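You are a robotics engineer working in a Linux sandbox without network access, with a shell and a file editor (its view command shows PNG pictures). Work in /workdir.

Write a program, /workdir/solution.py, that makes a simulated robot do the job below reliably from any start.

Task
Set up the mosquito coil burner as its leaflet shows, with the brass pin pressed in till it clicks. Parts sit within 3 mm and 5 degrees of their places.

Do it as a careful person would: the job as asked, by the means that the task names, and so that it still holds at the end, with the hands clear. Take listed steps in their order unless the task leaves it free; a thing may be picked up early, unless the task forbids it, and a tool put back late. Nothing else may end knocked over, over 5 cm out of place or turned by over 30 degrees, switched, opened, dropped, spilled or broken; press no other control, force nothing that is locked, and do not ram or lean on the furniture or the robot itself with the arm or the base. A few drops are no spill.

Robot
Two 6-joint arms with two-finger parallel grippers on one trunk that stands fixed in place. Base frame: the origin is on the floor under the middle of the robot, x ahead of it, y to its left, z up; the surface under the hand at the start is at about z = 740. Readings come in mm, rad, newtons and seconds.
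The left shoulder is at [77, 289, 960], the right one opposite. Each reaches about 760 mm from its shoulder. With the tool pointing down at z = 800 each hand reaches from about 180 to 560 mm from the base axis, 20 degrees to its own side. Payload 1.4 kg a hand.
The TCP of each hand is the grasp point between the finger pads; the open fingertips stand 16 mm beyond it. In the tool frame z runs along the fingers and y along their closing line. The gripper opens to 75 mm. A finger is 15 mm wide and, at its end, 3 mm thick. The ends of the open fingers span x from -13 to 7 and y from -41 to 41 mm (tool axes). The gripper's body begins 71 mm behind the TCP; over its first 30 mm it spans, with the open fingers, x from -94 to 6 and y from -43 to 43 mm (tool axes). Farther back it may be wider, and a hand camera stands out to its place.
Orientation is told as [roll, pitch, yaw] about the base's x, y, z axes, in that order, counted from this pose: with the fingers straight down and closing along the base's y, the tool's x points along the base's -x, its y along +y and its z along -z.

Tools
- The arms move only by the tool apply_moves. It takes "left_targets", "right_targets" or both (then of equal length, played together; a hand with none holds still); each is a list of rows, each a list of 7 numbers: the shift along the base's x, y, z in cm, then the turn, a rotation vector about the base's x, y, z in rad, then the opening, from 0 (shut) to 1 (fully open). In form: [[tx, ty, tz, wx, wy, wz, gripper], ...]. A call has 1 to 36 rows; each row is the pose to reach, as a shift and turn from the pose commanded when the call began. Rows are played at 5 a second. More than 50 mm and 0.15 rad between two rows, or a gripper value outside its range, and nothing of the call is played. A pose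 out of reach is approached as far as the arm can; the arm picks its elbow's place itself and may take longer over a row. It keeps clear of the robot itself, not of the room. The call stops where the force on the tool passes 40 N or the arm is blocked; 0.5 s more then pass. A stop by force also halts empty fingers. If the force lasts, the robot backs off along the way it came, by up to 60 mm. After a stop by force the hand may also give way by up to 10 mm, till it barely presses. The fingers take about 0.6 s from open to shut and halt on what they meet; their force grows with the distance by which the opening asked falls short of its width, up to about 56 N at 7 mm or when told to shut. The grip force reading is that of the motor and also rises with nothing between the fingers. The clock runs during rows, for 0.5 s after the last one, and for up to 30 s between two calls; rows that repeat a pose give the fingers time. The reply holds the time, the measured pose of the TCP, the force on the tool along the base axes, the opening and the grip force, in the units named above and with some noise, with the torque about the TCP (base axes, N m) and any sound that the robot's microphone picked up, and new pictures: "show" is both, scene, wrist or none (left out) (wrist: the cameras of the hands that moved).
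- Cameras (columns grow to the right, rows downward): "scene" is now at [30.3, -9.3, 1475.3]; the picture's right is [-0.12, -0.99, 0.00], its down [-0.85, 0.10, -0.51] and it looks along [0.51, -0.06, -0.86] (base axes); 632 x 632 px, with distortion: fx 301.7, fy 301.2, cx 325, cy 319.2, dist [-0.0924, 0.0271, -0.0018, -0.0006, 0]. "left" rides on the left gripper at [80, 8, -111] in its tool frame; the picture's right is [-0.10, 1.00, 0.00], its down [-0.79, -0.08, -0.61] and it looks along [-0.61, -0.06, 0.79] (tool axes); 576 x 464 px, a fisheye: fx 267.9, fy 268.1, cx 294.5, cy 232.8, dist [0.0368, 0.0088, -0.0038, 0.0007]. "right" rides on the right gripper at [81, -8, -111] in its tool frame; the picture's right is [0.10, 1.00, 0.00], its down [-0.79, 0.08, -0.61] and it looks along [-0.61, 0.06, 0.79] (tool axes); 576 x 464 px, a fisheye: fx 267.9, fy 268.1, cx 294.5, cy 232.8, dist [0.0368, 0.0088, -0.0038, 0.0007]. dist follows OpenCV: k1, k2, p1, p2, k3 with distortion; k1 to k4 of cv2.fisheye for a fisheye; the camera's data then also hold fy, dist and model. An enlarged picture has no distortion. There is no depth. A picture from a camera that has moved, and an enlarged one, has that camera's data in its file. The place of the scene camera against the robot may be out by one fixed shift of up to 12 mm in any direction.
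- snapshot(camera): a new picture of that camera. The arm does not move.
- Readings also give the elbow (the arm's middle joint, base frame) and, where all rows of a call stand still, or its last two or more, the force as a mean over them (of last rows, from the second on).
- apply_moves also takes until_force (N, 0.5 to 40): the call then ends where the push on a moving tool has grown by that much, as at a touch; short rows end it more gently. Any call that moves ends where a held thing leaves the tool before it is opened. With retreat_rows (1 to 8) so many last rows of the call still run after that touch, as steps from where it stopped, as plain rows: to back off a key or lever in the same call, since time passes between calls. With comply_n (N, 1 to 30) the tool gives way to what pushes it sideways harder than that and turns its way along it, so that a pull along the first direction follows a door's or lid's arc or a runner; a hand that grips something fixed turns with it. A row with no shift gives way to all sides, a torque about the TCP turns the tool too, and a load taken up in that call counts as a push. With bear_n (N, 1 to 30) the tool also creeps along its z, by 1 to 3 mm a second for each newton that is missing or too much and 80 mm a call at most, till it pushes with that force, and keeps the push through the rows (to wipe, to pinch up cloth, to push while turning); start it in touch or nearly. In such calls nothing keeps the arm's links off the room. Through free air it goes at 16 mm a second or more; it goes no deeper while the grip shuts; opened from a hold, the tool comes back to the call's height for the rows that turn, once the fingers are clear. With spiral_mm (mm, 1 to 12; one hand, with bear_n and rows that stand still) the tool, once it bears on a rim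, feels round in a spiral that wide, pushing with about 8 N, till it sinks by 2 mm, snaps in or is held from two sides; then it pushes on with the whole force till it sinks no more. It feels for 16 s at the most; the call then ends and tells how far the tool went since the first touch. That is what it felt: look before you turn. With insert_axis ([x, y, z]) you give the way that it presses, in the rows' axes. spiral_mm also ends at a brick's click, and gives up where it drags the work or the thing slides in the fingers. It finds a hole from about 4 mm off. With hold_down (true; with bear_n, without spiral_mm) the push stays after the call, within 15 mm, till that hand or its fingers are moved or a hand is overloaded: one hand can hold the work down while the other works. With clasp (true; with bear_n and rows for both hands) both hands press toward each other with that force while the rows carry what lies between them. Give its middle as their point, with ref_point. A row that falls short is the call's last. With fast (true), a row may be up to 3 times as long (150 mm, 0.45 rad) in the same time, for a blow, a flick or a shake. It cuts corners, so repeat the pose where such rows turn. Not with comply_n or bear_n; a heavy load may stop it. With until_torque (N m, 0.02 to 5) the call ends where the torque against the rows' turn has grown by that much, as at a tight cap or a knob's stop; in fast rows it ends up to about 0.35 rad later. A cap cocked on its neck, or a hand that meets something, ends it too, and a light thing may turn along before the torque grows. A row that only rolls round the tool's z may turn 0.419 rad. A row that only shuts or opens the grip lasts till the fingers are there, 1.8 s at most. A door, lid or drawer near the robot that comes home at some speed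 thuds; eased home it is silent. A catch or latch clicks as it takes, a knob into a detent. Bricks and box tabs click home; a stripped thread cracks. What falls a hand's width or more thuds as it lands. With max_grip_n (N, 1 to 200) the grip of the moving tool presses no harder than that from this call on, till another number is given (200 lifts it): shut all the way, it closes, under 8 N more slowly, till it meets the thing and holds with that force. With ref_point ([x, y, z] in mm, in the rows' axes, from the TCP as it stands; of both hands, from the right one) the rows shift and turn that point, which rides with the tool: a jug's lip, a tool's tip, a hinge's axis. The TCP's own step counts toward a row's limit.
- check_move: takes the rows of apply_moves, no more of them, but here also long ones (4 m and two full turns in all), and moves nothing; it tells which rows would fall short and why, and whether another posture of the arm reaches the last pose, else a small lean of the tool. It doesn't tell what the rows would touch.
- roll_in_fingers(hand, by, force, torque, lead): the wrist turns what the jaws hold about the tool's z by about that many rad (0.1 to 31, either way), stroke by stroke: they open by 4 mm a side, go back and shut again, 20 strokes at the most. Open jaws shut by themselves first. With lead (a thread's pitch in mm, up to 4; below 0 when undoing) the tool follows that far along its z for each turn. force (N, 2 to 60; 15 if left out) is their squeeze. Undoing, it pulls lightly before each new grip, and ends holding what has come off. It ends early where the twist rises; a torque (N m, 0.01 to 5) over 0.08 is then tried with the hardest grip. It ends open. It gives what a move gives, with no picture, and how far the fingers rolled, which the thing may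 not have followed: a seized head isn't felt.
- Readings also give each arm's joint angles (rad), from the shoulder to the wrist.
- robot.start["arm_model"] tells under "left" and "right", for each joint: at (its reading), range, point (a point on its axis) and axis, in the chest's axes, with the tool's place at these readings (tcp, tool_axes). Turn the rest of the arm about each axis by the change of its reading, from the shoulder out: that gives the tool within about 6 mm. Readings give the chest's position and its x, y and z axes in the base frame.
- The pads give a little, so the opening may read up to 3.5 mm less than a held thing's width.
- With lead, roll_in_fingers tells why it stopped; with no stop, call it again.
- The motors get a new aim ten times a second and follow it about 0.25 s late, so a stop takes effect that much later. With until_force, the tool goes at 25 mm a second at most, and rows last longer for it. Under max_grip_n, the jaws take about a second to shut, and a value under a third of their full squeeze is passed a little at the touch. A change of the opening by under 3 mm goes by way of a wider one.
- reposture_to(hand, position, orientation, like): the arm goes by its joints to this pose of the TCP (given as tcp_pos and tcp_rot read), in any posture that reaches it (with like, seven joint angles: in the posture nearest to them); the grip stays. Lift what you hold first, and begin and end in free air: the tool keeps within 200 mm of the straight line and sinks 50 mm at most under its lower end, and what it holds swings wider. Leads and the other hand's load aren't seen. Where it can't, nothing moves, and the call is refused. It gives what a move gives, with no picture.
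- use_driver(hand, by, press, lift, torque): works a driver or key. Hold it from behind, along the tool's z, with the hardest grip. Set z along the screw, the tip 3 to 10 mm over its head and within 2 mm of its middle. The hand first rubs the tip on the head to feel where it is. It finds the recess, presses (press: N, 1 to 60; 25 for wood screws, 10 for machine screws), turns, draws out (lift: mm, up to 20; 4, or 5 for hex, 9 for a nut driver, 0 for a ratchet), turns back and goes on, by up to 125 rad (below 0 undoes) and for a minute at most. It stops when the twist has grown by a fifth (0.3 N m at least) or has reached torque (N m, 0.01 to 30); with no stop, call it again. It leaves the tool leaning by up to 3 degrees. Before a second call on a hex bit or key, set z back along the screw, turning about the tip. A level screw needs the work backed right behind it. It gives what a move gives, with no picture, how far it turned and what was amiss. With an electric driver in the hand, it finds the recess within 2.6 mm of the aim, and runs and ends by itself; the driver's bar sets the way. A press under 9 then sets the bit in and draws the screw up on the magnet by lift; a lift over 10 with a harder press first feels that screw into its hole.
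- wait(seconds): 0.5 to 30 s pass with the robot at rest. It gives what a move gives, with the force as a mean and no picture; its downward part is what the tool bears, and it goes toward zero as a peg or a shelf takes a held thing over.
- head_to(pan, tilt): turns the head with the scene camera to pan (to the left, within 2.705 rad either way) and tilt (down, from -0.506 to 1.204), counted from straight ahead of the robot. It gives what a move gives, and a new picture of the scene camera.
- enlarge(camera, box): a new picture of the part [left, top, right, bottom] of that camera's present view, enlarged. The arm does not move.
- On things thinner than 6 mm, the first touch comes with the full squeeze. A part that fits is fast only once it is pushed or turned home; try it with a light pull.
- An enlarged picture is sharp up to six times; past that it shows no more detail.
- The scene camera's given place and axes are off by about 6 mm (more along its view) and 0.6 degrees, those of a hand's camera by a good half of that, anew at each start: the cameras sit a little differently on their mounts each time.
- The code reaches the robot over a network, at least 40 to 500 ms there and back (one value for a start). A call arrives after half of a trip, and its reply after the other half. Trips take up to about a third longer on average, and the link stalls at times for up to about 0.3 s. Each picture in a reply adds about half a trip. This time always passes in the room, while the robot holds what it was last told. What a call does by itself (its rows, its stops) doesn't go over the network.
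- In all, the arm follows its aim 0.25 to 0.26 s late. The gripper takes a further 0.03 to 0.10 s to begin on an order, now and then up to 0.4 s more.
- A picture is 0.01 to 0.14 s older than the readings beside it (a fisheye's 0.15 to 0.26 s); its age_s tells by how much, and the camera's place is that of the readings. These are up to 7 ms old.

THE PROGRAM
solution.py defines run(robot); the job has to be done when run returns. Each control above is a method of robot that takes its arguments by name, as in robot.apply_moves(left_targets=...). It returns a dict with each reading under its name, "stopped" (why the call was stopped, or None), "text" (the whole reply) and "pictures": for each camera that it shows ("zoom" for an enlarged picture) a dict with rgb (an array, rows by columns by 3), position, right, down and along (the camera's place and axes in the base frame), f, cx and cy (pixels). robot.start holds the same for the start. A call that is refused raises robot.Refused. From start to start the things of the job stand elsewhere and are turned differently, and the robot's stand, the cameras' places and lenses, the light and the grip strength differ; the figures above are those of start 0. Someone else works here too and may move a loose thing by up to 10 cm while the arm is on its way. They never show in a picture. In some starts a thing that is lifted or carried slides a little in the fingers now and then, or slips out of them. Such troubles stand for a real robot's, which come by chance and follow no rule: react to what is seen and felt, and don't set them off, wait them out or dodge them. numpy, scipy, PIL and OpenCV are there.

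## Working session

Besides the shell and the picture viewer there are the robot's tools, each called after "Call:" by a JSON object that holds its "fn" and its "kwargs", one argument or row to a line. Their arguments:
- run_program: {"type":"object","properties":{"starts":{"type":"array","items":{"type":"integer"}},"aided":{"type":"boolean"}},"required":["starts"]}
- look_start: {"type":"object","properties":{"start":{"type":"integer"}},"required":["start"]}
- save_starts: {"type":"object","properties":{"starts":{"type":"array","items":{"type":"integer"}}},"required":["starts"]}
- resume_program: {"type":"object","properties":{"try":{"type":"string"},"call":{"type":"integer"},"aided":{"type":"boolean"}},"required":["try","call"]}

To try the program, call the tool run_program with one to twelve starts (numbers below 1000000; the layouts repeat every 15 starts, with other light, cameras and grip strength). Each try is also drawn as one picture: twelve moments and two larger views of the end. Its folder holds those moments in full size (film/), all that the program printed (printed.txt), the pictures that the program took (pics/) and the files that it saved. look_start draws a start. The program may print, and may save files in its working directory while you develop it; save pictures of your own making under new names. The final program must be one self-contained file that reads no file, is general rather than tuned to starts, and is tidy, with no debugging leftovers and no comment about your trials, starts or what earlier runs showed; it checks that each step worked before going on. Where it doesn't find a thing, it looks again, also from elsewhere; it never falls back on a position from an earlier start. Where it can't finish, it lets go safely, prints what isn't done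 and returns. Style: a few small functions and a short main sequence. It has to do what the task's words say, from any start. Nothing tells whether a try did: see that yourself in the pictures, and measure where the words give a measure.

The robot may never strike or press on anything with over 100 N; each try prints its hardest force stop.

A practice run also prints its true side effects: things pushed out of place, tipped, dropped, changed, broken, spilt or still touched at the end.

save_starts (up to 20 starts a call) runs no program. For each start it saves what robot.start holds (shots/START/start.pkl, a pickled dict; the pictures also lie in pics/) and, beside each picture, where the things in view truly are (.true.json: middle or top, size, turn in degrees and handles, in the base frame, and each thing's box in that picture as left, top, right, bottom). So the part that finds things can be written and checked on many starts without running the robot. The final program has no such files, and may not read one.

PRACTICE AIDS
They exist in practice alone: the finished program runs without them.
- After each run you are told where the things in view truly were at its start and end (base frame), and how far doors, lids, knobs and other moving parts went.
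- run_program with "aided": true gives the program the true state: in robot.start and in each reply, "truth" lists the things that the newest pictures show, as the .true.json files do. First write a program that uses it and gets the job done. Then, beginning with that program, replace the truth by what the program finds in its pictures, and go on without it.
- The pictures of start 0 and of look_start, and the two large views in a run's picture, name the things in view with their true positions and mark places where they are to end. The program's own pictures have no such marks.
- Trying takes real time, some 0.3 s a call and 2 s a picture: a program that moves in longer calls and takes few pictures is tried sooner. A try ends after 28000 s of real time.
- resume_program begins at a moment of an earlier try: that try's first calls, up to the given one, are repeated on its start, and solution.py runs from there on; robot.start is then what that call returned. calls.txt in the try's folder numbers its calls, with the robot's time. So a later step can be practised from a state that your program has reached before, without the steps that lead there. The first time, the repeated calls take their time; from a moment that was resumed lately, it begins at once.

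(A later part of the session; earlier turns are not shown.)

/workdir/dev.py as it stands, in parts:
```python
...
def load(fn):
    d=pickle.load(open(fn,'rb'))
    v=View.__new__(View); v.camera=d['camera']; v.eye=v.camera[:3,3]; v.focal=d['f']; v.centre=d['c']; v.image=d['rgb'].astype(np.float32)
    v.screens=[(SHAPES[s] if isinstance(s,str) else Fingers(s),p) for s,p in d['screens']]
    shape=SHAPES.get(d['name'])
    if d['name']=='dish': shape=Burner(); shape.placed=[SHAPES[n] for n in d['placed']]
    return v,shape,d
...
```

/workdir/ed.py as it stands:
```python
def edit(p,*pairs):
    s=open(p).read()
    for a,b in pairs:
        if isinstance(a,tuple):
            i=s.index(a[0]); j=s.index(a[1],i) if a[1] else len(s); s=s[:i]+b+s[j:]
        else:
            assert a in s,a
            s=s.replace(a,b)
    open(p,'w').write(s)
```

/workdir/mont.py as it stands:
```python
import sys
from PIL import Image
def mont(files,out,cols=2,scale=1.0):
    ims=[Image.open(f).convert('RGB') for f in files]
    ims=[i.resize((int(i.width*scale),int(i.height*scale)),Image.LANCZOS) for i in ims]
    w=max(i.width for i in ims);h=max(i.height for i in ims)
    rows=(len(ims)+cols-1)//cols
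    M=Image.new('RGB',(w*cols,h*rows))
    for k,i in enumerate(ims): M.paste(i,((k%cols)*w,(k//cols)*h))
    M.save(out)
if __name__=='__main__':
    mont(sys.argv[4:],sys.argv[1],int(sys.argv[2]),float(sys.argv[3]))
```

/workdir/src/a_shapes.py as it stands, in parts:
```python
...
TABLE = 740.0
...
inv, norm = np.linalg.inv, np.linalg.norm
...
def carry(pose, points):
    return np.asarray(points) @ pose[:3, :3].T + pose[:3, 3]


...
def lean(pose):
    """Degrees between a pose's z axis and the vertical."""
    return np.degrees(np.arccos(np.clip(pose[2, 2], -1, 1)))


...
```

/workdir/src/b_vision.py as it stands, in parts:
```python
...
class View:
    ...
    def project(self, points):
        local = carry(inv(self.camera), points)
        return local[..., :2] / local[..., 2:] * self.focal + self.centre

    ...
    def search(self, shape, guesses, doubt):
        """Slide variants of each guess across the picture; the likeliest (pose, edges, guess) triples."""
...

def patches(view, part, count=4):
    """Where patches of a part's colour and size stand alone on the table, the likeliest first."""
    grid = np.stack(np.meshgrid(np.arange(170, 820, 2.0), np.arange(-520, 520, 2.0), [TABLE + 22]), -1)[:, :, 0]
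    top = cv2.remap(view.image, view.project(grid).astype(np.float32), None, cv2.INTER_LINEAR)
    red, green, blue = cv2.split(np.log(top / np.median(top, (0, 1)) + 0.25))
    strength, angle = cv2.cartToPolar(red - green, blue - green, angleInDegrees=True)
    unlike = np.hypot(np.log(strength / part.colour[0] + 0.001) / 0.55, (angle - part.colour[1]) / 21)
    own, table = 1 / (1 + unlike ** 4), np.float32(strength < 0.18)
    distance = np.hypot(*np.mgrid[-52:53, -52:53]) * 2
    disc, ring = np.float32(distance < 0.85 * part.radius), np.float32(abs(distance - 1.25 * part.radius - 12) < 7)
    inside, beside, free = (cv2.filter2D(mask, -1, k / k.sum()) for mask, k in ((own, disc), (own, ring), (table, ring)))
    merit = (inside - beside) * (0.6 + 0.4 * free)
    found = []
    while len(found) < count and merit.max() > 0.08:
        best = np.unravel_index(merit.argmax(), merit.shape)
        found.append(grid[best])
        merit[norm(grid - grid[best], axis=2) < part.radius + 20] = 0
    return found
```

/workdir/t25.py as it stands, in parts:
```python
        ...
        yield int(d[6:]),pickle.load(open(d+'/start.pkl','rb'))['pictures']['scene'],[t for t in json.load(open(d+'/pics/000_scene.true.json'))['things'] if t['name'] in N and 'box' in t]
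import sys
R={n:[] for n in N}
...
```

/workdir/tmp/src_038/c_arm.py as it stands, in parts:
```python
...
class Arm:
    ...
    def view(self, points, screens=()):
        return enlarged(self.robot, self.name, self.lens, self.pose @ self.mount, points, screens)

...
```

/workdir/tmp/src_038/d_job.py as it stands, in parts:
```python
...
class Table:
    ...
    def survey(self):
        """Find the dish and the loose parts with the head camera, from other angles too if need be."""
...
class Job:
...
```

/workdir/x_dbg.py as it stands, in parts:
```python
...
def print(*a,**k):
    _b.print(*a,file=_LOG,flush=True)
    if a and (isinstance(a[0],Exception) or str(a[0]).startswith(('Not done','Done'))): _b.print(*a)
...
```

View /workdir/tmp/a.png

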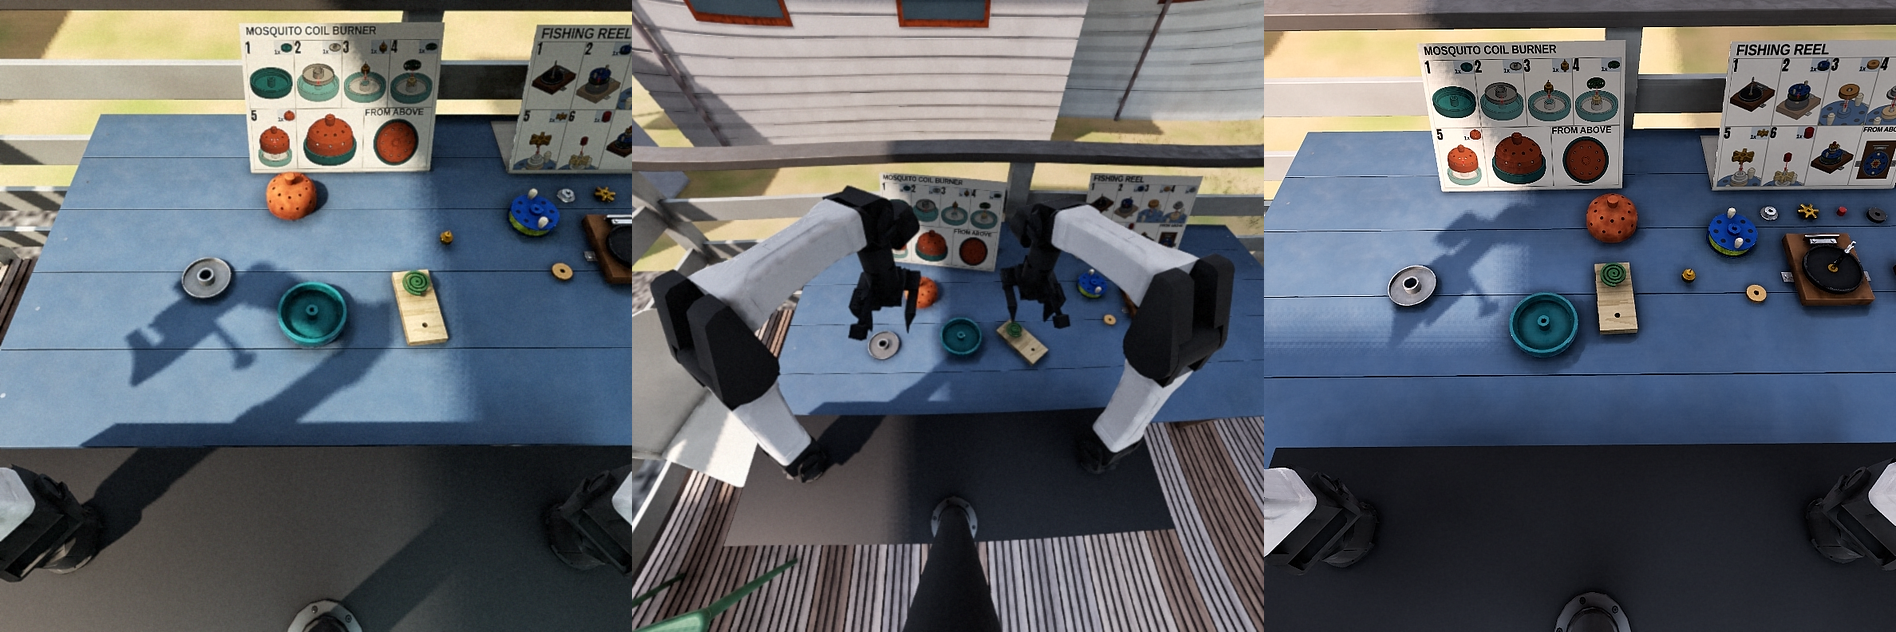

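```bash
cd /workdir; python3 - <<'E'
from ed import edit
edit('src/b_vision.py',(("def patches(","    found = []\n    while"),'''def patches(view, part, count=4):
    """Where round patches of a part's colour and size lie on the table, the likeliest first."""
    grid = np.stack(np.meshgrid(np.arange(170, 820, 2.0), np.arange(-520, 520, 2.0), [TABLE + 22]), -1)[:, :, 0]
    top = cv2.remap(view.image, view.project(grid).astype(np.float32), None, cv2.INTER_LINEAR)
    red, green, blue = cv2.split(np.log(top / np.median(top, (0, 1)) + 0.25))
    strength, angle = cv2.cartToPolar(red - green, blue - green, angleInDegrees=True)
    own = 1 / (1 + np.hypot(np.log(strength / part.colour[0] + 0.001) / 0.55, (angle - part.colour[1]) / 21) ** 4)
    slope, direction = cv2.cartToPolar(cv2.Sobel(red, -1, 1, 0), cv2.Sobel(red, -1, 0, 1))
    distance, bearing = cv2.cartToPolar(*np.meshgrid(*[np.arange(-104, 105, 2.0)] * 2))
    disc, rim, ring = distance < 0.85 * part.radius, abs(distance - part.radius) < 5, abs(distance - 1.25 * part.radius - 12) < 7
    merit = cv2.filter2D(own, -1, disc / disc.sum() - ring / ring.sum())
    for wave in (np.cos, np.sin):
        merit += W*cv2.filter2D(wave(2 * direction) * slope / (slope + 0.3), -1, wave(2 * bearing) * rim / rim.sum())
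'''))
E
for w in 0 1 2 4; do echo W=$w; sed "s/^import sys/import sys; W=$w/" t25.py > t25w.py; python3 t25w.py | cut -c1-200; done
```

```text
W=0
burner dish 35 ranks [35] cands 2.1 median 0.83 worst [(0.5, 0, 30, 6), (0.58, 0, 45, 17), (0.62, 0, 27, 8), (0.62, 0, 43, 6), (0.64, 0, 44, 14), (0.68, 0, 17, 15), (0.69, 0, 46, 8)]
ash pan 35 ranks [34  0  0  0  0  0  0  0  0  1] cands 6.0 median 0.93 worst [(0, 9, 43, 0), (0.64, 0, 21, 16), (0.83, 0, 15, 15), (0.85, 0, 16, 25), (0.86, 0, 0, 10), (0.91, 0, 28, 9), (0.91, 0, 45, 
coil pin 35 ranks [35] cands 6.0 median 0.98 worst [(0.85, 0, 43, 15), (0.86, 0, 41, 32), (0.88, 0, 15, 12), (0.93, 0, 39, 8), (0.95, 0, 0, 17), (0.95, 0, 19, 11), (0.95, 0, 26, 6)]
mosquito coil 35 ranks [35] cands 2.3 median 0.83 worst [(0.51, 0, 16, 11), (0.69, 0, 0, 33), (0.69, 0, 40, 14), (0.69, 0, 46, 33), (0.7, 0, 25, 14), (0.71, 0, 45, 14), (0.73, 0, 28, 15)]
burner cover 35 ranks [33  2] cands 5.3 median 0.99 worst [(0.83, 0, 43, 18), (0.86, 1, 16, 22), (0.89, 1, 15, 16), (0.91, 0, 0, 30), (0.94, 0, 27, 25), (0.96, 0, 28, 14), (0.96, 0, 34, 13)]
W=1
burner dish 35 ranks [35] cands 6.0 median 1.44 worst [(1.14, 0, 30, 18), (1.17, 0, 43, 11), (1.22, 0, 46, 22), (1.24, 0, 45, 8), (1.26, 0, 17, 21), (1.27, 0, 18, 16), (1.27, 0, 27, 25)]
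ash pan 35 ranks [34  1] cands 6.0 median 1.6 worst [(0.75, 1, 43, 4), (1.24, 0, 21, 11), (1.45, 0, 16, 22), (1.47, 0, 15, 17), (1.52, 0, 0, 14), (1.55, 0, 41, 25), (1.56, 0, 18, 14)]
coil pin 35 ranks [35] cands 6.0 median 1.49 worst [(1.21, 0, 0, 17), (1.22, 0, 15, 12), (1.28, 0, 35, 15), (1.31, 0, 16, 12), (1.31, 0, 45, 7), (1.34, 0, 20, 8), (1.35, 0, 41, 37)]
mosquito coil 35 ranks [35] cands 6.0 median 1.32 worst [(1.04, 0, 16, 11), (1.17, 0, 25, 15), (1.2, 0, 46, 33), (1.21, 0, 40, 11), (1.22, 0, 45, 16), (1.23, 0, 0, 32), (1.23, 0, 30, 20)]
burner cover 35 ranks [30  5] cands 6.0 median 1.41 worst [(1.12, 0, 43, 22), (1.22, 1, 0, 24), (1.24, 1, 15, 15), (1.25, 1, 16, 3), (1.3, 0, 27, 15), (1.31, 1, 39, 11), (1.33, 0, 28, 6)]
W=2
burner dish 35 ranks [35] cands 6.0 median 2.07 worst [(1.75, 0, 43, 15), (1.78, 0, 46, 22), (1.82, 0, 30, 18), (1.86, 0, 17, 21), (1.88, 0, 18, 12), (1.9, 0, 16, 17), (1.93, 0, 25, 21)]
ash pan 35 ranks [35] cands 6.0 median 2.26 worst [(1.4, 0, 43, 4), (1.87, 0, 21, 9), (2.05, 0, 16, 22), (2.12, 0, 15, 17), (2.18, 0, 0, 14), (2.18, 0, 37, 6), (2.19, 0, 41, 25)]
coil pin 35 ranks [34  1] cands 6.0 median 2.0 worst [(1.48, 1, 0, 17), (1.56, 0, 15, 12), (1.61, 0, 35, 15), (1.64, 0, 45, 7), (1.67, 0, 16, 12), (1.69, 0, 20, 8), (1.81, 0, 25, 20)]
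mosquito coil 35 ranks [35] cands 6.0 median 1.85 worst [(1.57, 0, 16, 11), (1.65, 0, 25, 15), (1.72, 0, 46, 33), (1.73, 0, 45, 16), (1.74, 0, 40, 11), (1.75, 0, 30, 20), (1.76, 0, 31, 11)]
burner cover 35 ranks [29  3  1  0  0  0  0  0  0  2] cands 6.0 median 1.86 worst [(0, 9, 38, 0), (0, 9, 41, 0), (1.45, 0, 43, 29), (1.56, 1, 0, 40), (1.65, 1, 39, 12), (1.66, 2, 15, 15), (1.68, 0, 27
W=4
burner dish 35 ranks [35] cands 6.0 median 3.39 worst [(2.89, 0, 46, 22), (2.91, 0, 43, 15), (3.06, 0, 16, 17), (3.07, 0, 17, 21), (3.11, 0, 18, 6), (3.19, 0, 25, 21), (3.19, 0, 30, 18)]
ash pan 35 ranks [35] cands 6.0 median 3.59 worst [(2.69, 0, 43, 4), (3.13, 0, 21, 9), (3.26, 0, 16, 22), (3.42, 0, 37, 6), (3.43, 0, 15, 17), (3.43, 0, 46, 14), (3.46, 0, 41, 25)]
coil pin 35 ranks [25  5  4  0  1] cands 6.0 median 3.06 worst [(2.0, 2, 0, 17), (2.25, 2, 15, 10), (2.26, 4, 35, 15), (2.31, 2, 45, 7), (2.37, 0, 16, 12), (2.39, 2, 20, 8), (2.64, 1, 25, 20)]
mosquito coil 35 ranks [35] cands 6.0 median 2.9 worst [(2.64, 0, 16, 11), (2.65, 0, 25, 15), (2.77, 0, 30, 20), (2.77, 0, 45, 14), (2.77, 0, 46, 33), (2.78, 0, 34, 20), (2.79, 0, 40, 11)]
burner cover 35 ranks [22  7  4  0  0  0  0  0  0  2] cands 6.0 median 2.75 worst [(0, 9, 38, 0), (0, 9, 41, 0), (2.22, 1, 43, 31), (2.38, 1, 0, 42), (2.41, 2, 39, 12), (2.45, 1, 27, 13), (2.51, 2, 15
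```

```bash
cd /workdir; python3 - <<'E'
from ed import edit
edit('src/b_vision.py',("merit += W*cv2","merit += cv2"),("merit.max() > 0.08","merit.max() > 0.4"),("np.arange(170, 820, 2.0)","np.arange(170, 800, 2.0)"),
("""    disc, rim, ring = distance < 0.85 * part.radius, abs(distance - part.radius) < 5, abs(distance - 1.25 * part.radius - 12) < 7
""","""    disc, rim = distance < 0.85 * part.radius, abs(distance - part.radius) < 5
    ring = abs(distance - 1.25 * part.radius - 12) < 7
"""))
E
python3 t25.py | cut -c1-200;  python3 t25.py s | cut -c1-250
cat > x_srv.py <<'E'
# ---- development: survey only
def _fit5(self,part):
    self.table.survey()
    _b.print(*[f'{p.name} {carry(v,p.middle).round()} {lean(v):.0f};' for p,v in self.table.where.items()],'fits',_S['n']); raise SystemExit
Job.fit=_fit5
_run5=run
def run(robot):
    try: _run5(robot)
    except SystemExit: pass
E
python3 build.py x_dbg.py x_srv.py
```

```text
burner dish 35 ranks [35] cands 3.2 median 1.44 worst [(1.14, 0, 30, 18), (1.17, 0, 43, 11), (1.23, 0, 46, 22), (1.24, 0, 45, 8), (1.26, 0, 17, 21), (1.27, 0, 27, 25), (1.28, 0, 18, 16)]
ash pan 35 ranks [34  1] cands 5.9 median 1.6 worst [(0.77, 1, 43, 4), (1.23, 0, 21, 11), (1.47, 0, 15, 17), (1.48, 0, 16, 22), (1.53, 0, 0, 14), (1.55, 0, 41, 25), (1.56, 0, 18, 14)]
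coil pin 35 ranks [35] cands 6.0 median 1.49 worst [(1.22, 0, 0, 17), (1.22, 0, 15, 12), (1.28, 0, 35, 15), (1.31, 0, 16, 12), (1.31, 0, 45, 7), (1.33, 0, 20, 8), (1.35, 0, 41, 37)]
mosquito coil 35 ranks [35] cands 2.9 median 1.33 worst [(1.06, 0, 16, 11), (1.17, 0, 25, 15), (1.2, 0, 46, 33), (1.21, 0, 40, 11), (1.22, 0, 45, 16), (1.23, 0, 30, 20), (1.24, 0, 0, 32)]
burner cover 35 ranks [34  1] cands 5.5 median 1.41 worst [(1.06, 0, 43, 4), (1.23, 0, 0, 24), (1.24, 1, 15, 15), (1.27, 0, 16, 3), (1.28, 0, 28, 4), (1.3, 0, 27, 15), (1.31, 0, 39, 11)]
burner dish 95 ranks [95] cands 2.5 median 1.35 worst [(1.0, 0, 225, 11), (1.06, 0, 214, 16), (1.06, 0, 221, 32), (1.1, 0, 213, 11), (1.1, 0, 228, 26), (1.1, 0, 274, 11), (1.12, 0, 45, 8)]
ash pan 85 ranks [70  5  0  1  0  2  0  0  0  7] cands 6.0 median 1.48 worst [(0, 9, 208, 0), (0, 9, 216, 0), (0, 9, 223, 0), (0, 9, 238, 0), (0, 9, 245, 0), (0, 9, 253, 0), (0, 9, 269, 0)]
coil pin 83 ranks [81  2] cands 5.9 median 1.48 worst [(0.8, 0, 258, 4), (0.91, 0, 270, 10), (0.97, 0, 45, 7), (0.98, 0, 255, 13), (0.99, 0, 240, 7), (1.06, 0, 256, 4), (1.06, 1, 225, 6)]
mosquito coil 69 ranks [60  2  0  0  0  0  0  0  0  7] cands 2.7 median 1.17 worst [(0, 9, 1, 0), (0, 9, 45, 0), (0, 9, 227, 0), (0, 9, 228, 0), (0, 9, 234, 0), (0, 9, 235, 0), (0, 9, 256, 0)]
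burner cover 92 ranks [68  4  4  1  1  0  0  0  0 14] cands 4.6 median 1.335 worst [(0, 9, 0, 0), (0, 9, 8, 0), (0, 9, 9, 0), (0, 9, 11, 0), (0, 9, 45, 0), (0, 9, 203, 0), (0, 9, 204, 0)]
1068 lines
```

Call:
{"fn": "run_program", "kwargs": {
  "starts": [45,221,226,237,255,258,266,216,219,225,240,207]
}}

```text
start 45: the program ran to its end; ended at 17 s after 11 calls; force stops 0; side effects: none; picture: runs/043_start45/film.png
truly, at the start (base frame, mm): burner dish middle [513.0, -100.0, 756.0], turned 62.0 degrees; ash pan middle [363.0, 117.0, 750.0], turned 34.0 degrees; mosquito coil middle [512.0, -266.0, 778.0], turned -83.0 degrees; burner cover middle [610.0, 128.0, 780.0], turned -76.0 degrees; coil pin middle [311.0, -145.0, 761.0], turned -12.0 degrees; coil rest middle [477.0, -270.0, 761.0], turned -83.0 degrees
truly, at the end (base frame, mm): burner dish middle [513.0, -100.0, 756.0], turned 62.0 degrees; ash pan middle [363.0, 117.0, 750.0], turned 34.0 degrees; mosquito coil middle [512.0, -266.0, 778.0], turned -83.0 degrees; burner cover middle [610.0, 128.0, 780.0], turned -76.0 degrees; coil pin middle [311.0, -145.0, 761.0], turned -12.0 degrees; new drag disc middle [470.0, -530.0, 744.0], turned -90.0 degrees; coil rest middle [477.0, -270.0, 761.0], turned -83.0 degrees
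dish [ 509. -106.  757.] 0; ash pan [360. 111. 750.] 0; pin [ 308. -150.  762.] 0; coil [ 510. -272.  775.] 0; cover [605. 121. 780.] 0; fits 10

start 221: the program ran to its end; ended at 12 s after 11 calls; force stops 0; side effects: none; picture: runs/043_start221/film.png
truly, at the start (base frame, mm): burner dish middle [413.0, -31.0, 756.0], turned -133.0 degrees; ash pan middle [395.0, 206.0, 750.0], turned 4.0 degrees; mosquito coil middle [426.0, -195.0, 778.0], turned -50.0 degrees; burner cover middle [588.0, 97.0, 780.0], turned 14.0 degrees; coil pin middle [605.0, -194.0, 761.0], turned -67.0 degrees; coil rest middle [399.0, -217.0, 761.0], turned -50.0 degrees; new drag disc middle [470.0, -530.0, 744.0], turned -90.0 degrees
truly, at the end (base frame, mm): burner dish middle [413.0, -31.0, 756.0], turned -133.0 degrees; ash pan middle [395.0, 206.0, 750.0], turned 4.0 degrees; mosquito coil middle [426.0, -195.0, 778.0], turned -50.0 degrees; burner cover middle [588.0, 97.0, 780.0], turned 14.0 degrees; coil pin middle [605.0, -194.0, 761.0], turned -67.0 degrees; new drag disc middle [470.0, -530.0, 744.0], turned -90.0 degrees; coil rest middle [399.0, -217.0, 761.0], turned -50.0 degrees
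dish [430. -33. 757.] 0; ash pan [412. 202. 750.] 0; pin [ 624. -197.  762.] 0; coil [ 442. -196.  781.] 0; cover [605.  94. 780.] 0; fits 10

start 226: the program ran to its end; ended at 11 s after 11 calls; force stops 0; side effects: none; picture: runs/043_start226/film.png
truly, at the start (base frame, mm): burner dish middle [396.0, 28.0, 756.0], turned -157.0 degrees; ash pan middle [601.0, -108.0, 750.0], turned 51.0 degrees; mosquito coil middle [510.0, -314.0, 778.0], turned -90.0 degrees; burner cover middle [602.0, 76.0, 780.0], turned -76.0 degrees; coil pin middle [391.0, -94.0, 761.0], turned -85.0 degrees; coil rest middle [475.0, -314.0, 761.0], turned -90.0 degrees
truly, at the end (base frame, mm): burner dish middle [396.0, 28.0, 756.0], turned -157.0 degrees; ash pan middle [601.0, -108.0, 750.0], turned 51.0 degrees; mosquito coil middle [510.0, -314.0, 778.0], turned -90.0 degrees; burner cover middle [602.0, 76.0, 780.0], turned -76.0 degrees; coil pin middle [391.0, -94.0, 761.0], turned -85.0 degrees; new drag disc middle [470.0, -630.0, 744.0], turned -90.0 degrees; coil rest middle [475.0, -314.0, 761.0], turned -90.0 degrees
dish [408.  40. 757.] 0; ash pan [610. -96. 750.] 0; pin [402. -82. 762.] 0; coil [ 525. -303.  772.] 0; cover [613.  87. 780.] 0; fits 10

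start 237: the program ran to its end; ended at 14 s after 11 calls; force stops 0; side effects: none; picture: runs/043_start237/film.png
truly, at the start (base frame, mm): burner dish middle [487.0, 48.0, 756.0], turned 173.0 degrees; ash pan middle [638.0, 14.0, 750.0], turned 20.0 degrees; mosquito coil middle [426.0, -237.0, 778.0], turned -76.0 degrees; burner cover middle [519.0, 245.0, 780.0], turned 5.0 degrees; coil pin middle [422.0, -127.0, 761.0], turned -41.0 degrees; coil rest middle [392.0, -246.0, 761.0], turned -76.0 degrees
truly, at the end (base frame, mm): burner dish middle [487.0, 48.0, 756.0], turned 173.0 degrees; ash pan middle [638.0, 14.0, 750.0], turned 20.0 degrees; mosquito coil middle [426.0, -237.0, 778.0], turned -76.0 degrees; burner cover middle [519.0, 245.0, 780.0], turned 5.0 degrees; coil pin middle [422.0, -127.0, 761.0], turned -41.0 degrees; new drag disc middle [470.0, -530.0, 744.0], turned -90.0 degrees; coil rest middle [392.0, -246.0, 761.0], turned -76.0 degrees
dish [469.  45. 757.] 0; ash pan [619.  11. 750.] 0; pin [ 404. -130.  762.] 0; coil [ 409. -240.  777.] 0; cover [501. 241. 780.] 0; fits 10

start 255: the program ran to its end; ended at 14 s after 12 calls; force stops 0; side effects: none; picture: runs/043_start255/film.png
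truly, at the start (base frame, mm): burner dish middle [513.0, -100.0, 756.0], turned 62.0 degrees; ash pan middle [363.0, 117.0, 750.0], turned 34.0 degrees; mosquito coil middle [512.0, -266.0, 778.0], turned -83.0 degrees; burner cover middle [610.0, 128.0, 780.0], turned -76.0 degrees; coil pin middle [311.0, -145.0, 761.0], turned -12.0 degrees; coil rest middle [477.0, -270.0, 761.0], turned -83.0 degrees; new drag disc middle [470.0, -530.0, 744.0], turned -90.0 degrees
truly, at the end (base frame, mm): burner dish middle [513.0, -100.0, 756.0], turned 62.0 degrees; ash pan middle [363.0, 117.0, 750.0], turned 34.0 degrees; mosquito coil middle [512.0, -266.0, 778.0], turned -83.0 degrees; burner cover middle [610.0, 128.0, 780.0], turned -76.0 degrees; coil pin middle [311.0, -145.0, 761.0], turned -12.0 degrees; new drag disc middle [470.0, -530.0, 744.0], turned -90.0 degrees; coil rest middle [477.0, -270.0, 761.0], turned -83.0 degrees
dish [ 519. -105.  757.] 0; ash pan [366. 110. 750.] 0; pin [ 317. -152.  762.] 0; coil [ 520. -271.  778.] 0; cover [611. 122. 780.] 0; fits 11

start 258: the program ran to its end; ended at 14 s after 13 calls; force stops 0; side effects: none; picture: runs/043_start258/film.png
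truly, at the start (base frame, mm): burner dish middle [384.0, -97.0, 756.0], turned 84.0 degrees; ash pan middle [369.0, 123.0, 750.0], turned 154.0 degrees; mosquito coil middle [524.0, -279.0, 778.0], turned -81.0 degrees; burner cover middle [572.0, -25.0, 780.0], turned -34.0 degrees; coil pin middle [645.0, -182.0, 761.0], turned 25.0 degrees; coil rest middle [490.0, -285.0, 761.0], turned -81.0 degrees; new drag disc middle [470.0, -530.0, 744.0], turned -90.0 degrees
truly, at the end (base frame, mm): burner dish middle [384.0, -97.0, 756.0], turned 84.0 degrees; ash pan middle [369.0, 123.0, 750.0], turned 154.0 degrees; mosquito coil middle [524.0, -279.0, 778.0], turned -81.0 degrees; burner cover middle [572.0, -25.0, 780.0], turned -34.0 degrees; coil pin middle [645.0, -182.0, 761.0], turned 25.0 degrees; new drag disc middle [470.0, -530.0, 744.0], turned -90.0 degrees; coil rest middle [490.0, -285.0, 761.0], turned -81.0 degrees; reel spool middle [610.0, -505.0, 765.0], turned -90.0 degrees
dish [ 376. -100.  757.] 0; ash pan [360. 119. 750.] 0; pin [ 636. -185.  762.] 0; coil [ 512. -279.  786.] 0; cover [562. -27. 780.] 0; fits 12

start 266: the program ran to its end; ended at 16 s after 11 calls; force stops 0; side effects: none; picture: runs/043_start266/film.png
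truly, at the start (base frame, mm): burner dish middle [413.0, -31.0, 756.0], turned -133.0 degrees; ash pan middle [395.0, 206.0, 750.0], turned 4.0 degrees; mosquito coil middle [426.0, -195.0, 778.0], turned -50.0 degrees; burner cover middle [588.0, 97.0, 780.0], turned 14.0 degrees; coil pin middle [605.0, -194.0, 761.0], turned -67.0 degrees; coil rest middle [399.0, -217.0, 761.0], turned -50.0 degrees; new drag disc middle [470.0, -530.0, 744.0], turned -90.0 degrees
truly, at the end (base frame, mm): burner dish middle [413.0, -31.0, 756.0], turned -133.0 degrees; ash pan middle [395.0, 206.0, 750.0], turned 4.0 degrees; mosquito coil middle [426.0, -195.0, 778.0], turned -50.0 degrees; burner cover middle [588.0, 97.0, 780.0], turned 14.0 degrees; coil pin middle [605.0, -194.0, 761.0], turned -67.0 degrees; new drag disc middle [470.0, -530.0, 744.0], turned -90.0 degrees; coil rest middle [399.0, -217.0, 761.0], turned -50.0 degrees
dish [417. -23. 757.] 0; ash pan [400. 213. 750.] 0; pin [ 608. -186.  762.] 0; coil [ 430. -188.  775.] 0; cover [592. 104. 780.] 0; fits 10

start 216: the program ran to its end; ended at 13 s after 11 calls; force stops 0; side effects: none; picture: runs/043_start216/film.png
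truly, at the start (base frame, mm): burner dish middle [400.0, 83.0, 756.0], turned -5.0 degrees; ash pan middle [494.0, 351.0, 750.0], turned -92.0 degrees; mosquito coil middle [498.0, -50.0, 778.0], turned -87.0 degrees; burner cover middle [658.0, -52.0, 780.0], turned -3.0 degrees; coil pin middle [505.0, -199.0, 761.0], turned 96.0 degrees; coil rest middle [463.0, -52.0, 761.0], turned -87.0 degrees; new drag disc middle [470.0, -330.0, 744.0], turned -90.0 degrees; reel spool middle [610.0, -305.0, 765.0], turned -90.0 degrees
truly, at the end (base frame, mm): burner dish middle [400.0, 83.0, 756.0], turned -5.0 degrees; ash pan middle [494.0, 351.0, 750.0], turned -92.0 degrees; mosquito coil middle [498.0, -50.0, 778.0], turned -87.0 degrees; burner cover middle [658.0, -52.0, 780.0], turned -3.0 degrees; coil pin middle [505.0, -199.0, 761.0], turned 96.0 degrees; new drag disc middle [470.0, -330.0, 744.0], turned -90.0 degrees; scrap tray middle [490.0, -680.0, 751.0], turned -90.0 degrees
dish [416.  71. 757.] 0; ash pan [513. 338. 750.] 0; pin [ 516. -212.  762.] 0; coil [512. -63. 777.] 0; cover [672. -68. 780.] 0; fits 10

start 219: the program ran to its end; ended at 15 s after 11 calls; force stops 0; side effects: none; picture: runs/043_start219/film.png
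truly, at the start (base frame, mm): burner dish middle [486.0, 47.0, 756.0], turned -153.0 degrees; ash pan middle [351.0, 210.0, 750.0], turned 178.0 degrees; mosquito coil middle [510.0, -99.0, 778.0], turned -94.0 degrees; burner cover middle [587.0, 313.0, 780.0], turned -141.0 degrees; coil pin middle [610.0, 16.0, 761.0], turned 33.0 degrees; coil rest middle [475.0, -96.0, 761.0], turned -94.0 degrees; new drag disc middle [470.0, -380.0, 744.0], turned -90.0 degrees
truly, at the end (base frame, mm): burner dish middle [486.0, 47.0, 756.0], turned -153.0 degrees; ash pan middle [351.0, 210.0, 750.0], turned 178.0 degrees; mosquito coil middle [510.0, -99.0, 778.0], turned -94.0 degrees; burner cover middle [587.0, 313.0, 780.0], turned -141.0 degrees; coil pin middle [610.0, 16.0, 761.0], turned 33.0 degrees; new drag disc middle [470.0, -380.0, 744.0], turned -90.0 degrees; scrap tray middle [490.0, -730.0, 751.0], turned -90.0 degrees
dish [490.  60. 757.] 0; ash pan [355. 224. 750.] 0; pin [613.  30. 762.] 0; coil [515. -85. 776.] 0; cover [592. 327. 780.] 0; fits 10

start 225: the program ran to its end; ended at 14 s after 18 calls; force stops 0; side effects: none; picture: runs/043_start225/film.png
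truly, at the start (base frame, mm): burner dish middle [513.0, -100.0, 756.0], turned 62.0 degrees; ash pan middle [363.0, 117.0, 750.0], turned 34.0 degrees; mosquito coil middle [512.0, -266.0, 778.0], turned -83.0 degrees; burner cover middle [610.0, 128.0, 780.0], turned -76.0 degrees; coil pin middle [311.0, -145.0, 761.0], turned -12.0 degrees; coil rest middle [477.0, -270.0, 761.0], turned -83.0 degrees
truly, at the end (base frame, mm): burner dish middle [513.0, -100.0, 756.0], turned 62.0 degrees; ash pan middle [363.0, 117.0, 750.0], turned 34.0 degrees; mosquito coil middle [512.0, -266.0, 778.0], turned -83.0 degrees; burner cover middle [610.0, 128.0, 780.0], turned -76.0 degrees; coil pin middle [311.0, -145.0, 761.0], turned -12.0 degrees; new drag disc middle [470.0, -530.0, 744.0], turned -90.0 degrees; coil rest middle [477.0, -270.0, 761.0], turned -83.0 degrees
dish [514. -94. 757.] 0; ash pan [362. 122. 750.] 0; pin [ 312. -140.  762.] 0; coil [ 513. -260.  778.] 0; cover [607. 134. 780.] 0; fits 25

start 240: the program ran to its end; ended at 12 s after 11 calls; force stops 0; side effects: none; picture: runs/043_start240/film.png
truly, at the start (base frame, mm): burner dish middle [513.0, -100.0, 756.0], turned 62.0 degrees; ash pan middle [363.0, 117.0, 750.0], turned 34.0 degrees; mosquito coil middle [512.0, -266.0, 778.0], turned -83.0 degrees; burner cover middle [610.0, 128.0, 780.0], turned -76.0 degrees; coil pin middle [311.0, -145.0, 761.0], turned -12.0 degrees; coil rest middle [477.0, -270.0, 761.0], turned -83.0 degrees; new drag disc middle [470.0, -530.0, 744.0], turned -90.0 degrees
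truly, at the end (base frame, mm): burner dish middle [513.0, -100.0, 756.0], turned 62.0 degrees; ash pan middle [363.0, 117.0, 750.0], turned 34.0 degrees; mosquito coil middle [512.0, -266.0, 778.0], turned -83.0 degrees; burner cover middle [610.0, 128.0, 780.0], turned -76.0 degrees; coil pin middle [311.0, -145.0, 761.0], turned -12.0 degrees; new drag disc middle [470.0, -530.0, 744.0], turned -90.0 degrees; coil rest middle [477.0, -270.0, 761.0], turned -83.0 degrees
dish [ 510. -103.  757.] 0; ash pan [359. 114. 750.] 0; pin [ 306. -147.  762.] 0; coil [ 508. -269.  776.] 0; cover [607. 124. 780.] 0; fits 10

start 207: the program ran to its end; ended at 11 s after 11 calls; force stops 0; side effects: none; picture: runs/043_start207/film.png
truly, at the start (base frame, mm): burner dish middle [487.0, 48.0, 756.0], turned 173.0 degrees; ash pan middle [638.0, 14.0, 750.0], turned 20.0 degrees; mosquito coil middle [426.0, -237.0, 778.0], turned -76.0 degrees; burner cover middle [519.0, 245.0, 780.0], turned 5.0 degrees; coil pin middle [422.0, -127.0, 761.0], turned -41.0 degrees; coil rest middle [392.0, -246.0, 761.0], turned -76.0 degrees
truly, at the end (base frame, mm): burner dish middle [487.0, 48.0, 756.0], turned 173.0 degrees; ash pan middle [638.0, 14.0, 750.0], turned 20.0 degrees; mosquito coil middle [426.0, -237.0, 778.0], turned -76.0 degrees; burner cover middle [519.0, 245.0, 780.0], turned 5.0 degrees; coil pin middle [422.0, -127.0, 761.0], turned -41.0 degrees; new drag disc middle [470.0, -530.0, 744.0], turned -90.0 degrees; coil rest middle [392.0, -246.0, 761.0], turned -76.0 degrees
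dish [495.  52. 757.] 0; ash pan [646.  17. 750.] 0; pin [ 429. -123.  762.] 0; coil [ 429. -231.  783.] 0; cover [527. 248. 780.] 0; fits 10
```

```bash
cd /workdir; for s in 46 47; do awk '/INJECT drop coil/{p=1} p' runs/038_start$s/log.txt | grep -v glide | cut -c1-125 | head -42; echo; done
```

```text
INJECT drop coil 0.93
INJECT at [423.43   1.24 840.49]
    grip (64.5,) force 0.0 F [ 1.1  0.3 -0.2] gap 64.0 t 531.1
    grip (0,) force 44.2 F [ 0.4 -0.2  0.9] gap 0.0 t 535.1
injected drop
clear []
    grip (16.0,) force 0.1 F [ 0.2 -0.6  0.7] gap 16.0 t 537.1
FIT coil after call 244
survey []
      #188 dish 0.41 at [838.  -92.7 731.2] lean 2.5 moved [20.  -4.7 -0.4] 0.4s
      #189 dish 0.79 at [404.2  20.3 740.1] lean 0.6 moved [-15.8 -17.7   8.5] 0.5s
      #190 dish 0.80 at [404.3  20.3 740. ] lean 0.6 moved [-0.1 -0.2 -0. ] 0.3s
      #191 coil 0.66 at [434.8 -13.8 762.8] lean 4.4 moved [-11.2  -1.8  17.2] 0.7s
      #192 coil 0.41 at [740.8  48.5 780.9] lean 1.6 moved [-17.2  22.5  35.3] 0.6s
      #193 coil 0.28 at [ 550.8 -307.   737.9] lean 3.1 moved [ 31.5  15.5 -38.4] 0.4s
      #194 coil 0.67 at [422.8 -13.3 784.1] lean 6.5 moved [-22.7  -1.3  38.4] 2.8s
      #195 coil 0.66 at [451.3 -13.  739.6] lean 45.9 moved [ 6.3 -1.  -6.2] 2.6s
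      #196 coil 0.73 at [440.4 -14.7 752.3] lean 34.9 moved [-4.1 -2.7  6.2] 2.9s
      #197 coil 0.73 at [439.8 -14.7 753.2] lean 34.8 moved [-4.3 -2.7  6.8] 2.7s
      #198 coil 0.90 at [473.  -23.7 746.5] lean 58.1 moved [ 29.1 -11.7  -0.4] 2.8s
      #199 coil 0.60 at [443.2 -10.2 753.7] lean 63.0 moved [-0.4  1.8  6.4] 2.8s
      #200 cover 0.80 at [616.4  68.  730.9] lean 1.3 moved [-3.6 -2.  22.8] 0.2s
  plan right fits False at [462. -23. 764.] lean 58 tilt -61 q [ 0.73  0.93  1.33  0.88  1.68 -1.99]
      #201 coil 0.46 at [421.3   0.1 758.4] lean 73.6 moved [-40.5  23.1  -6. ] 3.8s
      #202 coil 0.36 at [427.2  -4.5 761.9] lean 53.3 moved [-34.6  18.6  -2.6] 0.9s
the coil is not where it was
clear []
FIT coil after call 262
survey []
      #203 dish 0.42 at [836.4 -92.5 732.6] lean 2.5 moved [18.4 -4.5  0.9] 0.5s
      #204 dish 0.79 at [404.7  20.5 739.5] lean 0.6 moved [-17.3 -17.5   7.9] 0.4s
      #205 dish 0.80 at [404.3  20.3 740. ] lean 0.7 moved [ 0.  -0.2 -0. ] 0.3s
      #206 coil 0.67 at [433.9 -13.8 764.5] lean 4.5 moved [-12.1  -1.8  18.8] 0.7s
      #207 coil 0.41 at [744.6  48.8 777.6] lean 1.1 moved [-19.4  20.8  32. ] 0.5s
      #208 coil 0.66 at [426.3 -13.5 777.7] lean 4.0 moved [-37.7   9.5  14.4] 0.5s
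      #209 coil 0.66 at [433.8 -13.6 766.2] lean 8.8 moved [-11.7  -1.6  20.5] 3.1s
      #210 coil 0.70 at [446.5 -13.8 742.1] lean 24.9 moved [ 1.5 -1.8 -3.7] 2.6s
      #211 coil 0.74 at [444.4 -14.8 745.7] lean 35.3 moved [-0.1 -2.8 -0.4] 2.7s
      #212 coil 0.73 at [440.1 -14.7 753.2] lean 35.3 moved [-4.  -2.7  6.8] 2.8s
      #213 coil 0.86 at [504.8 -14.7 695.2] lean 58.2 moved [ 61.   -2.7 -51.7] 2.7s
      #214 coil 0.59 at [442.1 -10.1 755.7] lean 63.0 moved [-1.6  1.9  8.4] 2.9s
      #215 cover 0.82 at [616.5  68.  730.9] lean 1.3 moved [-5.5 -0.  22.7] 0.1s

INJECT drop coil 0.97
INJECT at [422.86 -19.41 833.19]
    grip (64.5,) force 0.1 F [0.5 1.1 0.8] gap 64.7 t 491.3
    grip (0,) force 44.9 F [ 0.7 -0.2  0.3] gap 0.0 t 495.6
injected drop
clear []
    grip (16.0,) force 0.0 F [-0.1  0.   0.3] gap 15.9 t 497.8
FIT coil after call 209
survey []
      #123 dish 0.80 at [412.4 -14.8 740.6] lean 0.5 moved [ -1.6 -18.8  -5.3] 0.4s
      #124 coil 0.68 at [435.8 -31.8 792.7] lean 4.7 moved [-18.2  -3.8  33.4] 0.5s
      #125 coil 0.31 at [ 619.2 -128.3  779.7] lean 1.2 moved [-14.   23.9   8.3] 0.6s
      #126 coil 0.69 at [436.3 -31.8 791.2] lean 8.4 moved [-17.1  -3.8  31.9] 2.7s
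      #127 coil 0.69 at [436.  -31.8 791.6] lean 9.3 moved [-17.   -3.8  32.1] 2.4s
      #128 coil 0.67 at [451.3 -32.7 766.9] lean 30.6 moved [-1.3 -4.7  7.1] 2.7s
      #129 coil 0.65 at [442.  -32.1 780. ] lean 26.9 moved [-10.2  -4.1  19.9] 2.7s
      #130 coil 0.55 at [488.4   5.5 719.8] lean 57.8 moved [ 36.6  33.5 -40.8] 3.3s
      #131 coil 0.65 at [478.4 -64.3 698.2] lean 72.6 moved [ 26.8 -36.3 -62.8] 2.7s
      #132 coil 0.32 at [ 610.2 -124.6  800. ] lean 14.2 moved [-22.6  27.6  28.6] 2.5s
      #133 coil 0.31 at [ 604.1 -124.2  796.7] lean 23.0 moved [-28.2  28.   25. ] 2.6s
      #134 coil 0.86 at [ 658.4 -135.2  760.8] lean 48.7 moved [ 26.6  17.  -11. ] 2.6s
      #135 coil 0.85 at [ 643.3 -131.9  777.9] lean 48.7 moved [11.9 20.2  5.7] 2.5s
      #136 coil 0.35 at [ 693.  -151.2  729.1] lean 48.8 moved [ 61.9   1.  -43.5] 2.7s
      #137 coil 0.85 at [ 614.7 -181.9  741.9] lean 74.8 moved [-16.2 -29.7 -31.2] 2.5s
      #138 cover 0.84 at [609.7 182.2 730.2] lean 1.3 moved [5.7 6.2 8.4] 0.2s
  plan right fits False at [ 658. -135.  762.] lean 49 tilt -64 q [0.04 1.4  0.64 0.84 0.92 2.01]
      #139 coil 0.19 at [ 684.9 -160.6  741.8] lean 55.3 moved [ 27.2 -25.5 -19.9] 4.0s
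      #140 coil 0.12 at [ 666.1 -165.4  772.5] lean 47.3 moved [  8.4 -30.4  10.9] 0.8s
the coil is not where it was
clear []
FIT coil after call 223
survey []
      #141 dish 0.79 at [412.4 -14.8 740. ] lean 0.5 moved [ -1.6 -18.8  -5.3] 0.3s
      #142 dish 0.38 at [795.  -14.1 751.7] lean 1.8 moved [37.  -2.1  6.4] 0.4s
      #143 dish 0.81 at [412.8 -14.7 739.5] lean 0.5 moved [ 0.2  0.1 -0.5] 0.4s
      #144 coil 0.67 at [436.  -31.7 792.9] lean 4.2 moved [-18.   -3.7  33.2] 0.8s
      #145 coil 0.30 at [ 627.8 -128.9  779.6] lean 2.8 moved [-31.8   6.1  18.8] 0.4s
      #146 coil 0.69 at [437.9 -31.9 789.3] lean 8.8 moved [-15.6  -3.9  29.5] 2.6s
      #147 coil 0.69 at [437.2 -31.8 790.3] lean 9.4 moved [-15.8  -3.8  30.3] 2.5s
      #148 coil 0.66 at [442.5 -31.9 781.5] lean 19.1 moved [-10.   -3.9  21.2] 2.6s
      #149 coil 0.65 at [444.1 -32.3 777.4] lean 28.3 moved [-8.  -4.3 16.9] 2.5s
      #150 coil 0.67 at [437.3  -2.4 811.7] lean 60.8 moved [-14.5  25.6  50.7] 2.8s
```

```bash
cd /workdir; a=runs/038_start46; b=runs/038_start47; python3 mont.py tmp/a.png 4 0.8 $a/v191.jpg $a/v196.jpg $a/v198.jpg $a/v201.jpg $b/v124.jpg $b/v128.jpg $b/v134.jpg $b/v137.jpg
```

```text
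(no output)
```

View /workdir/tmp/a.png

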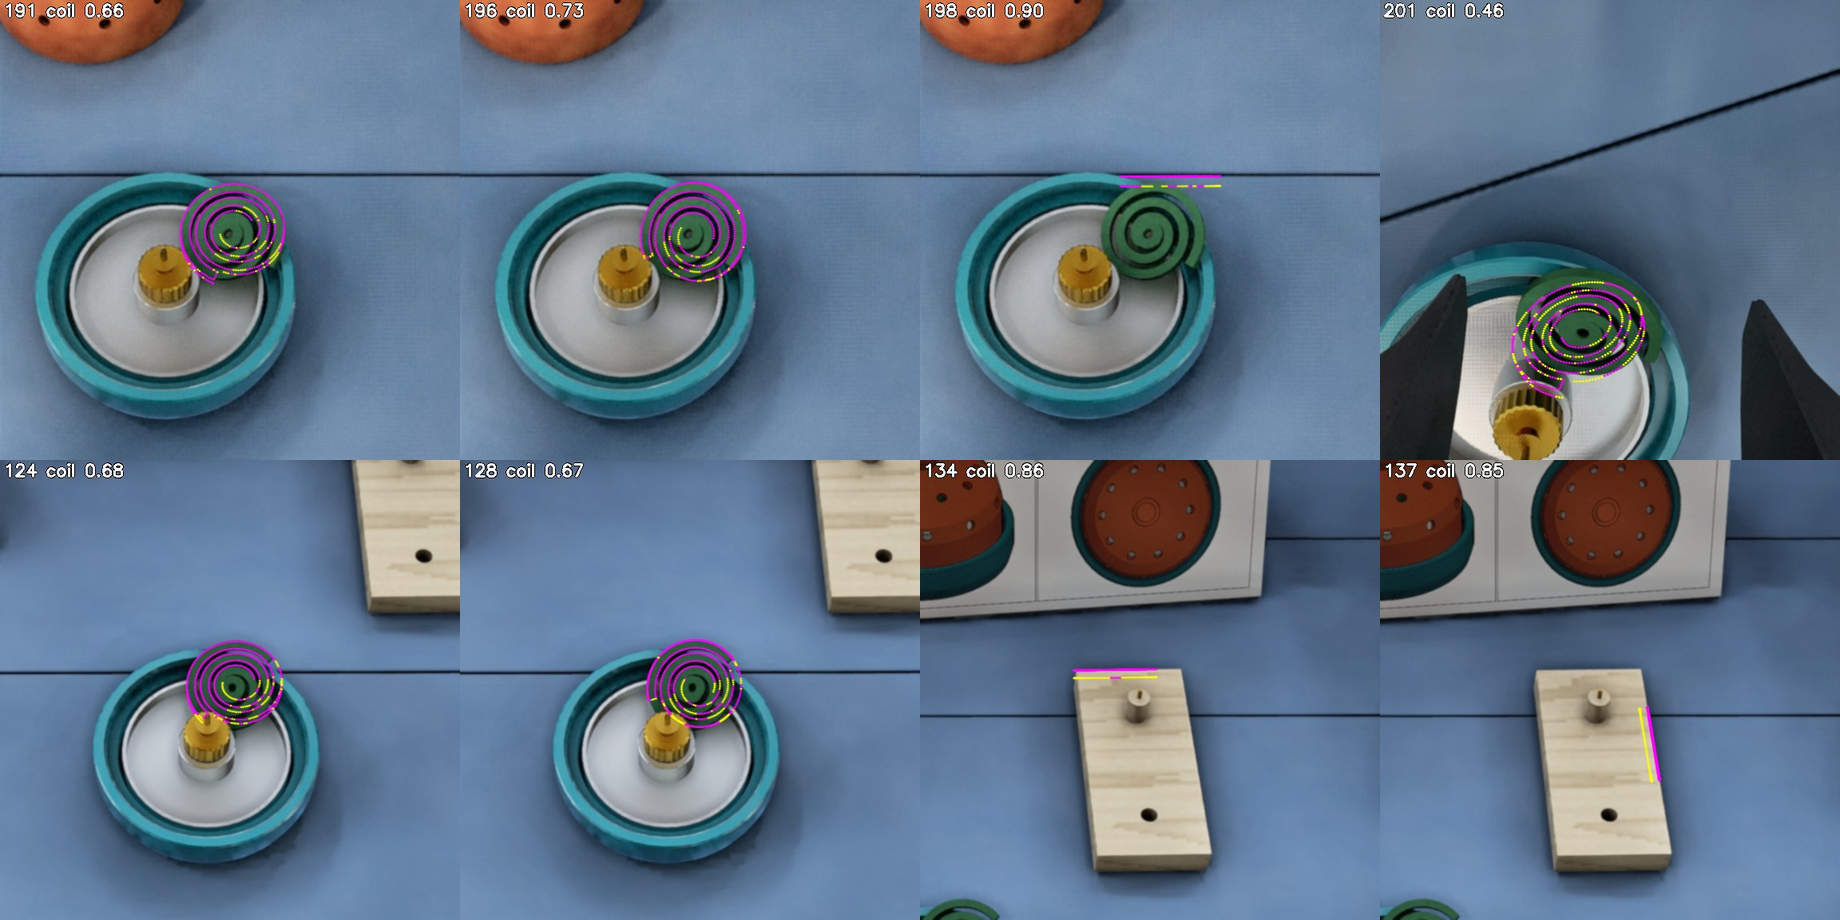

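```bash
cd /workdir; python3 - <<'E'
import glob,re
for f in sorted(glob.glob('runs/0*_start*/log.txt')):
    part=None; ev=[]; prev=''; last=''
    for l in open(f):
        if l.startswith('FIT'): part=l.split()[1]
        if re.match(r'(pick|lift|hover|insert|press|release|set_down)',l): prev=l.split()[0]
        if 'glide' in l or 'settle' in l: last=l
        if '!! call' in l and 'left the tool' in l: ev.append(f"{part}@{prev} {re.search('row [0-9]+',l)[0]}")
        if 'has shifted' in l: ev.append(f'{part} shifted@{prev}')
    if ev: print(f[5:-8],ev)
E
python3 - <<'E'
from PIL import Image
import numpy as np,pickle
ims=[]
for f in ('runs/038_start45/v024.pkl','runs/038_start46/v196.pkl','runs/038_start47/v124.pkl'):
    d=pickle.load(open('/workdir/'+f,'rb')); L=np.linalg.inv(d['camera'])@d['pose'][:,3]; u=L[:2]/L[2]*d['f']+d['c']
    ims.append(np.array(Image.fromarray(d['rgb']).crop((u[0]-110,u[1]-110,u[0]+110,u[1]+110)).resize((500,500),Image.BICUBIC)))
Image.fromarray((255*(np.hstack(ims)/255)**.7).astype(np.uint8)).save('/workdir/tmp/a.png')
E
```

```text
026_start18 ['pin@insert row 5']
028_start19 ['ash@lift row 15', 'ash@insert row 7']
028_start22 ['ash@pick row 1']
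031_start29 ['cover@hover row 7']
031_start37 ['ash@hover row 4', 'ash@hover row 13', 'ash@hover row 5']
034_start40 ['cover@hover row 7']
034_start41 ['ash@hover row 8', 'cover@hover row 8']
```

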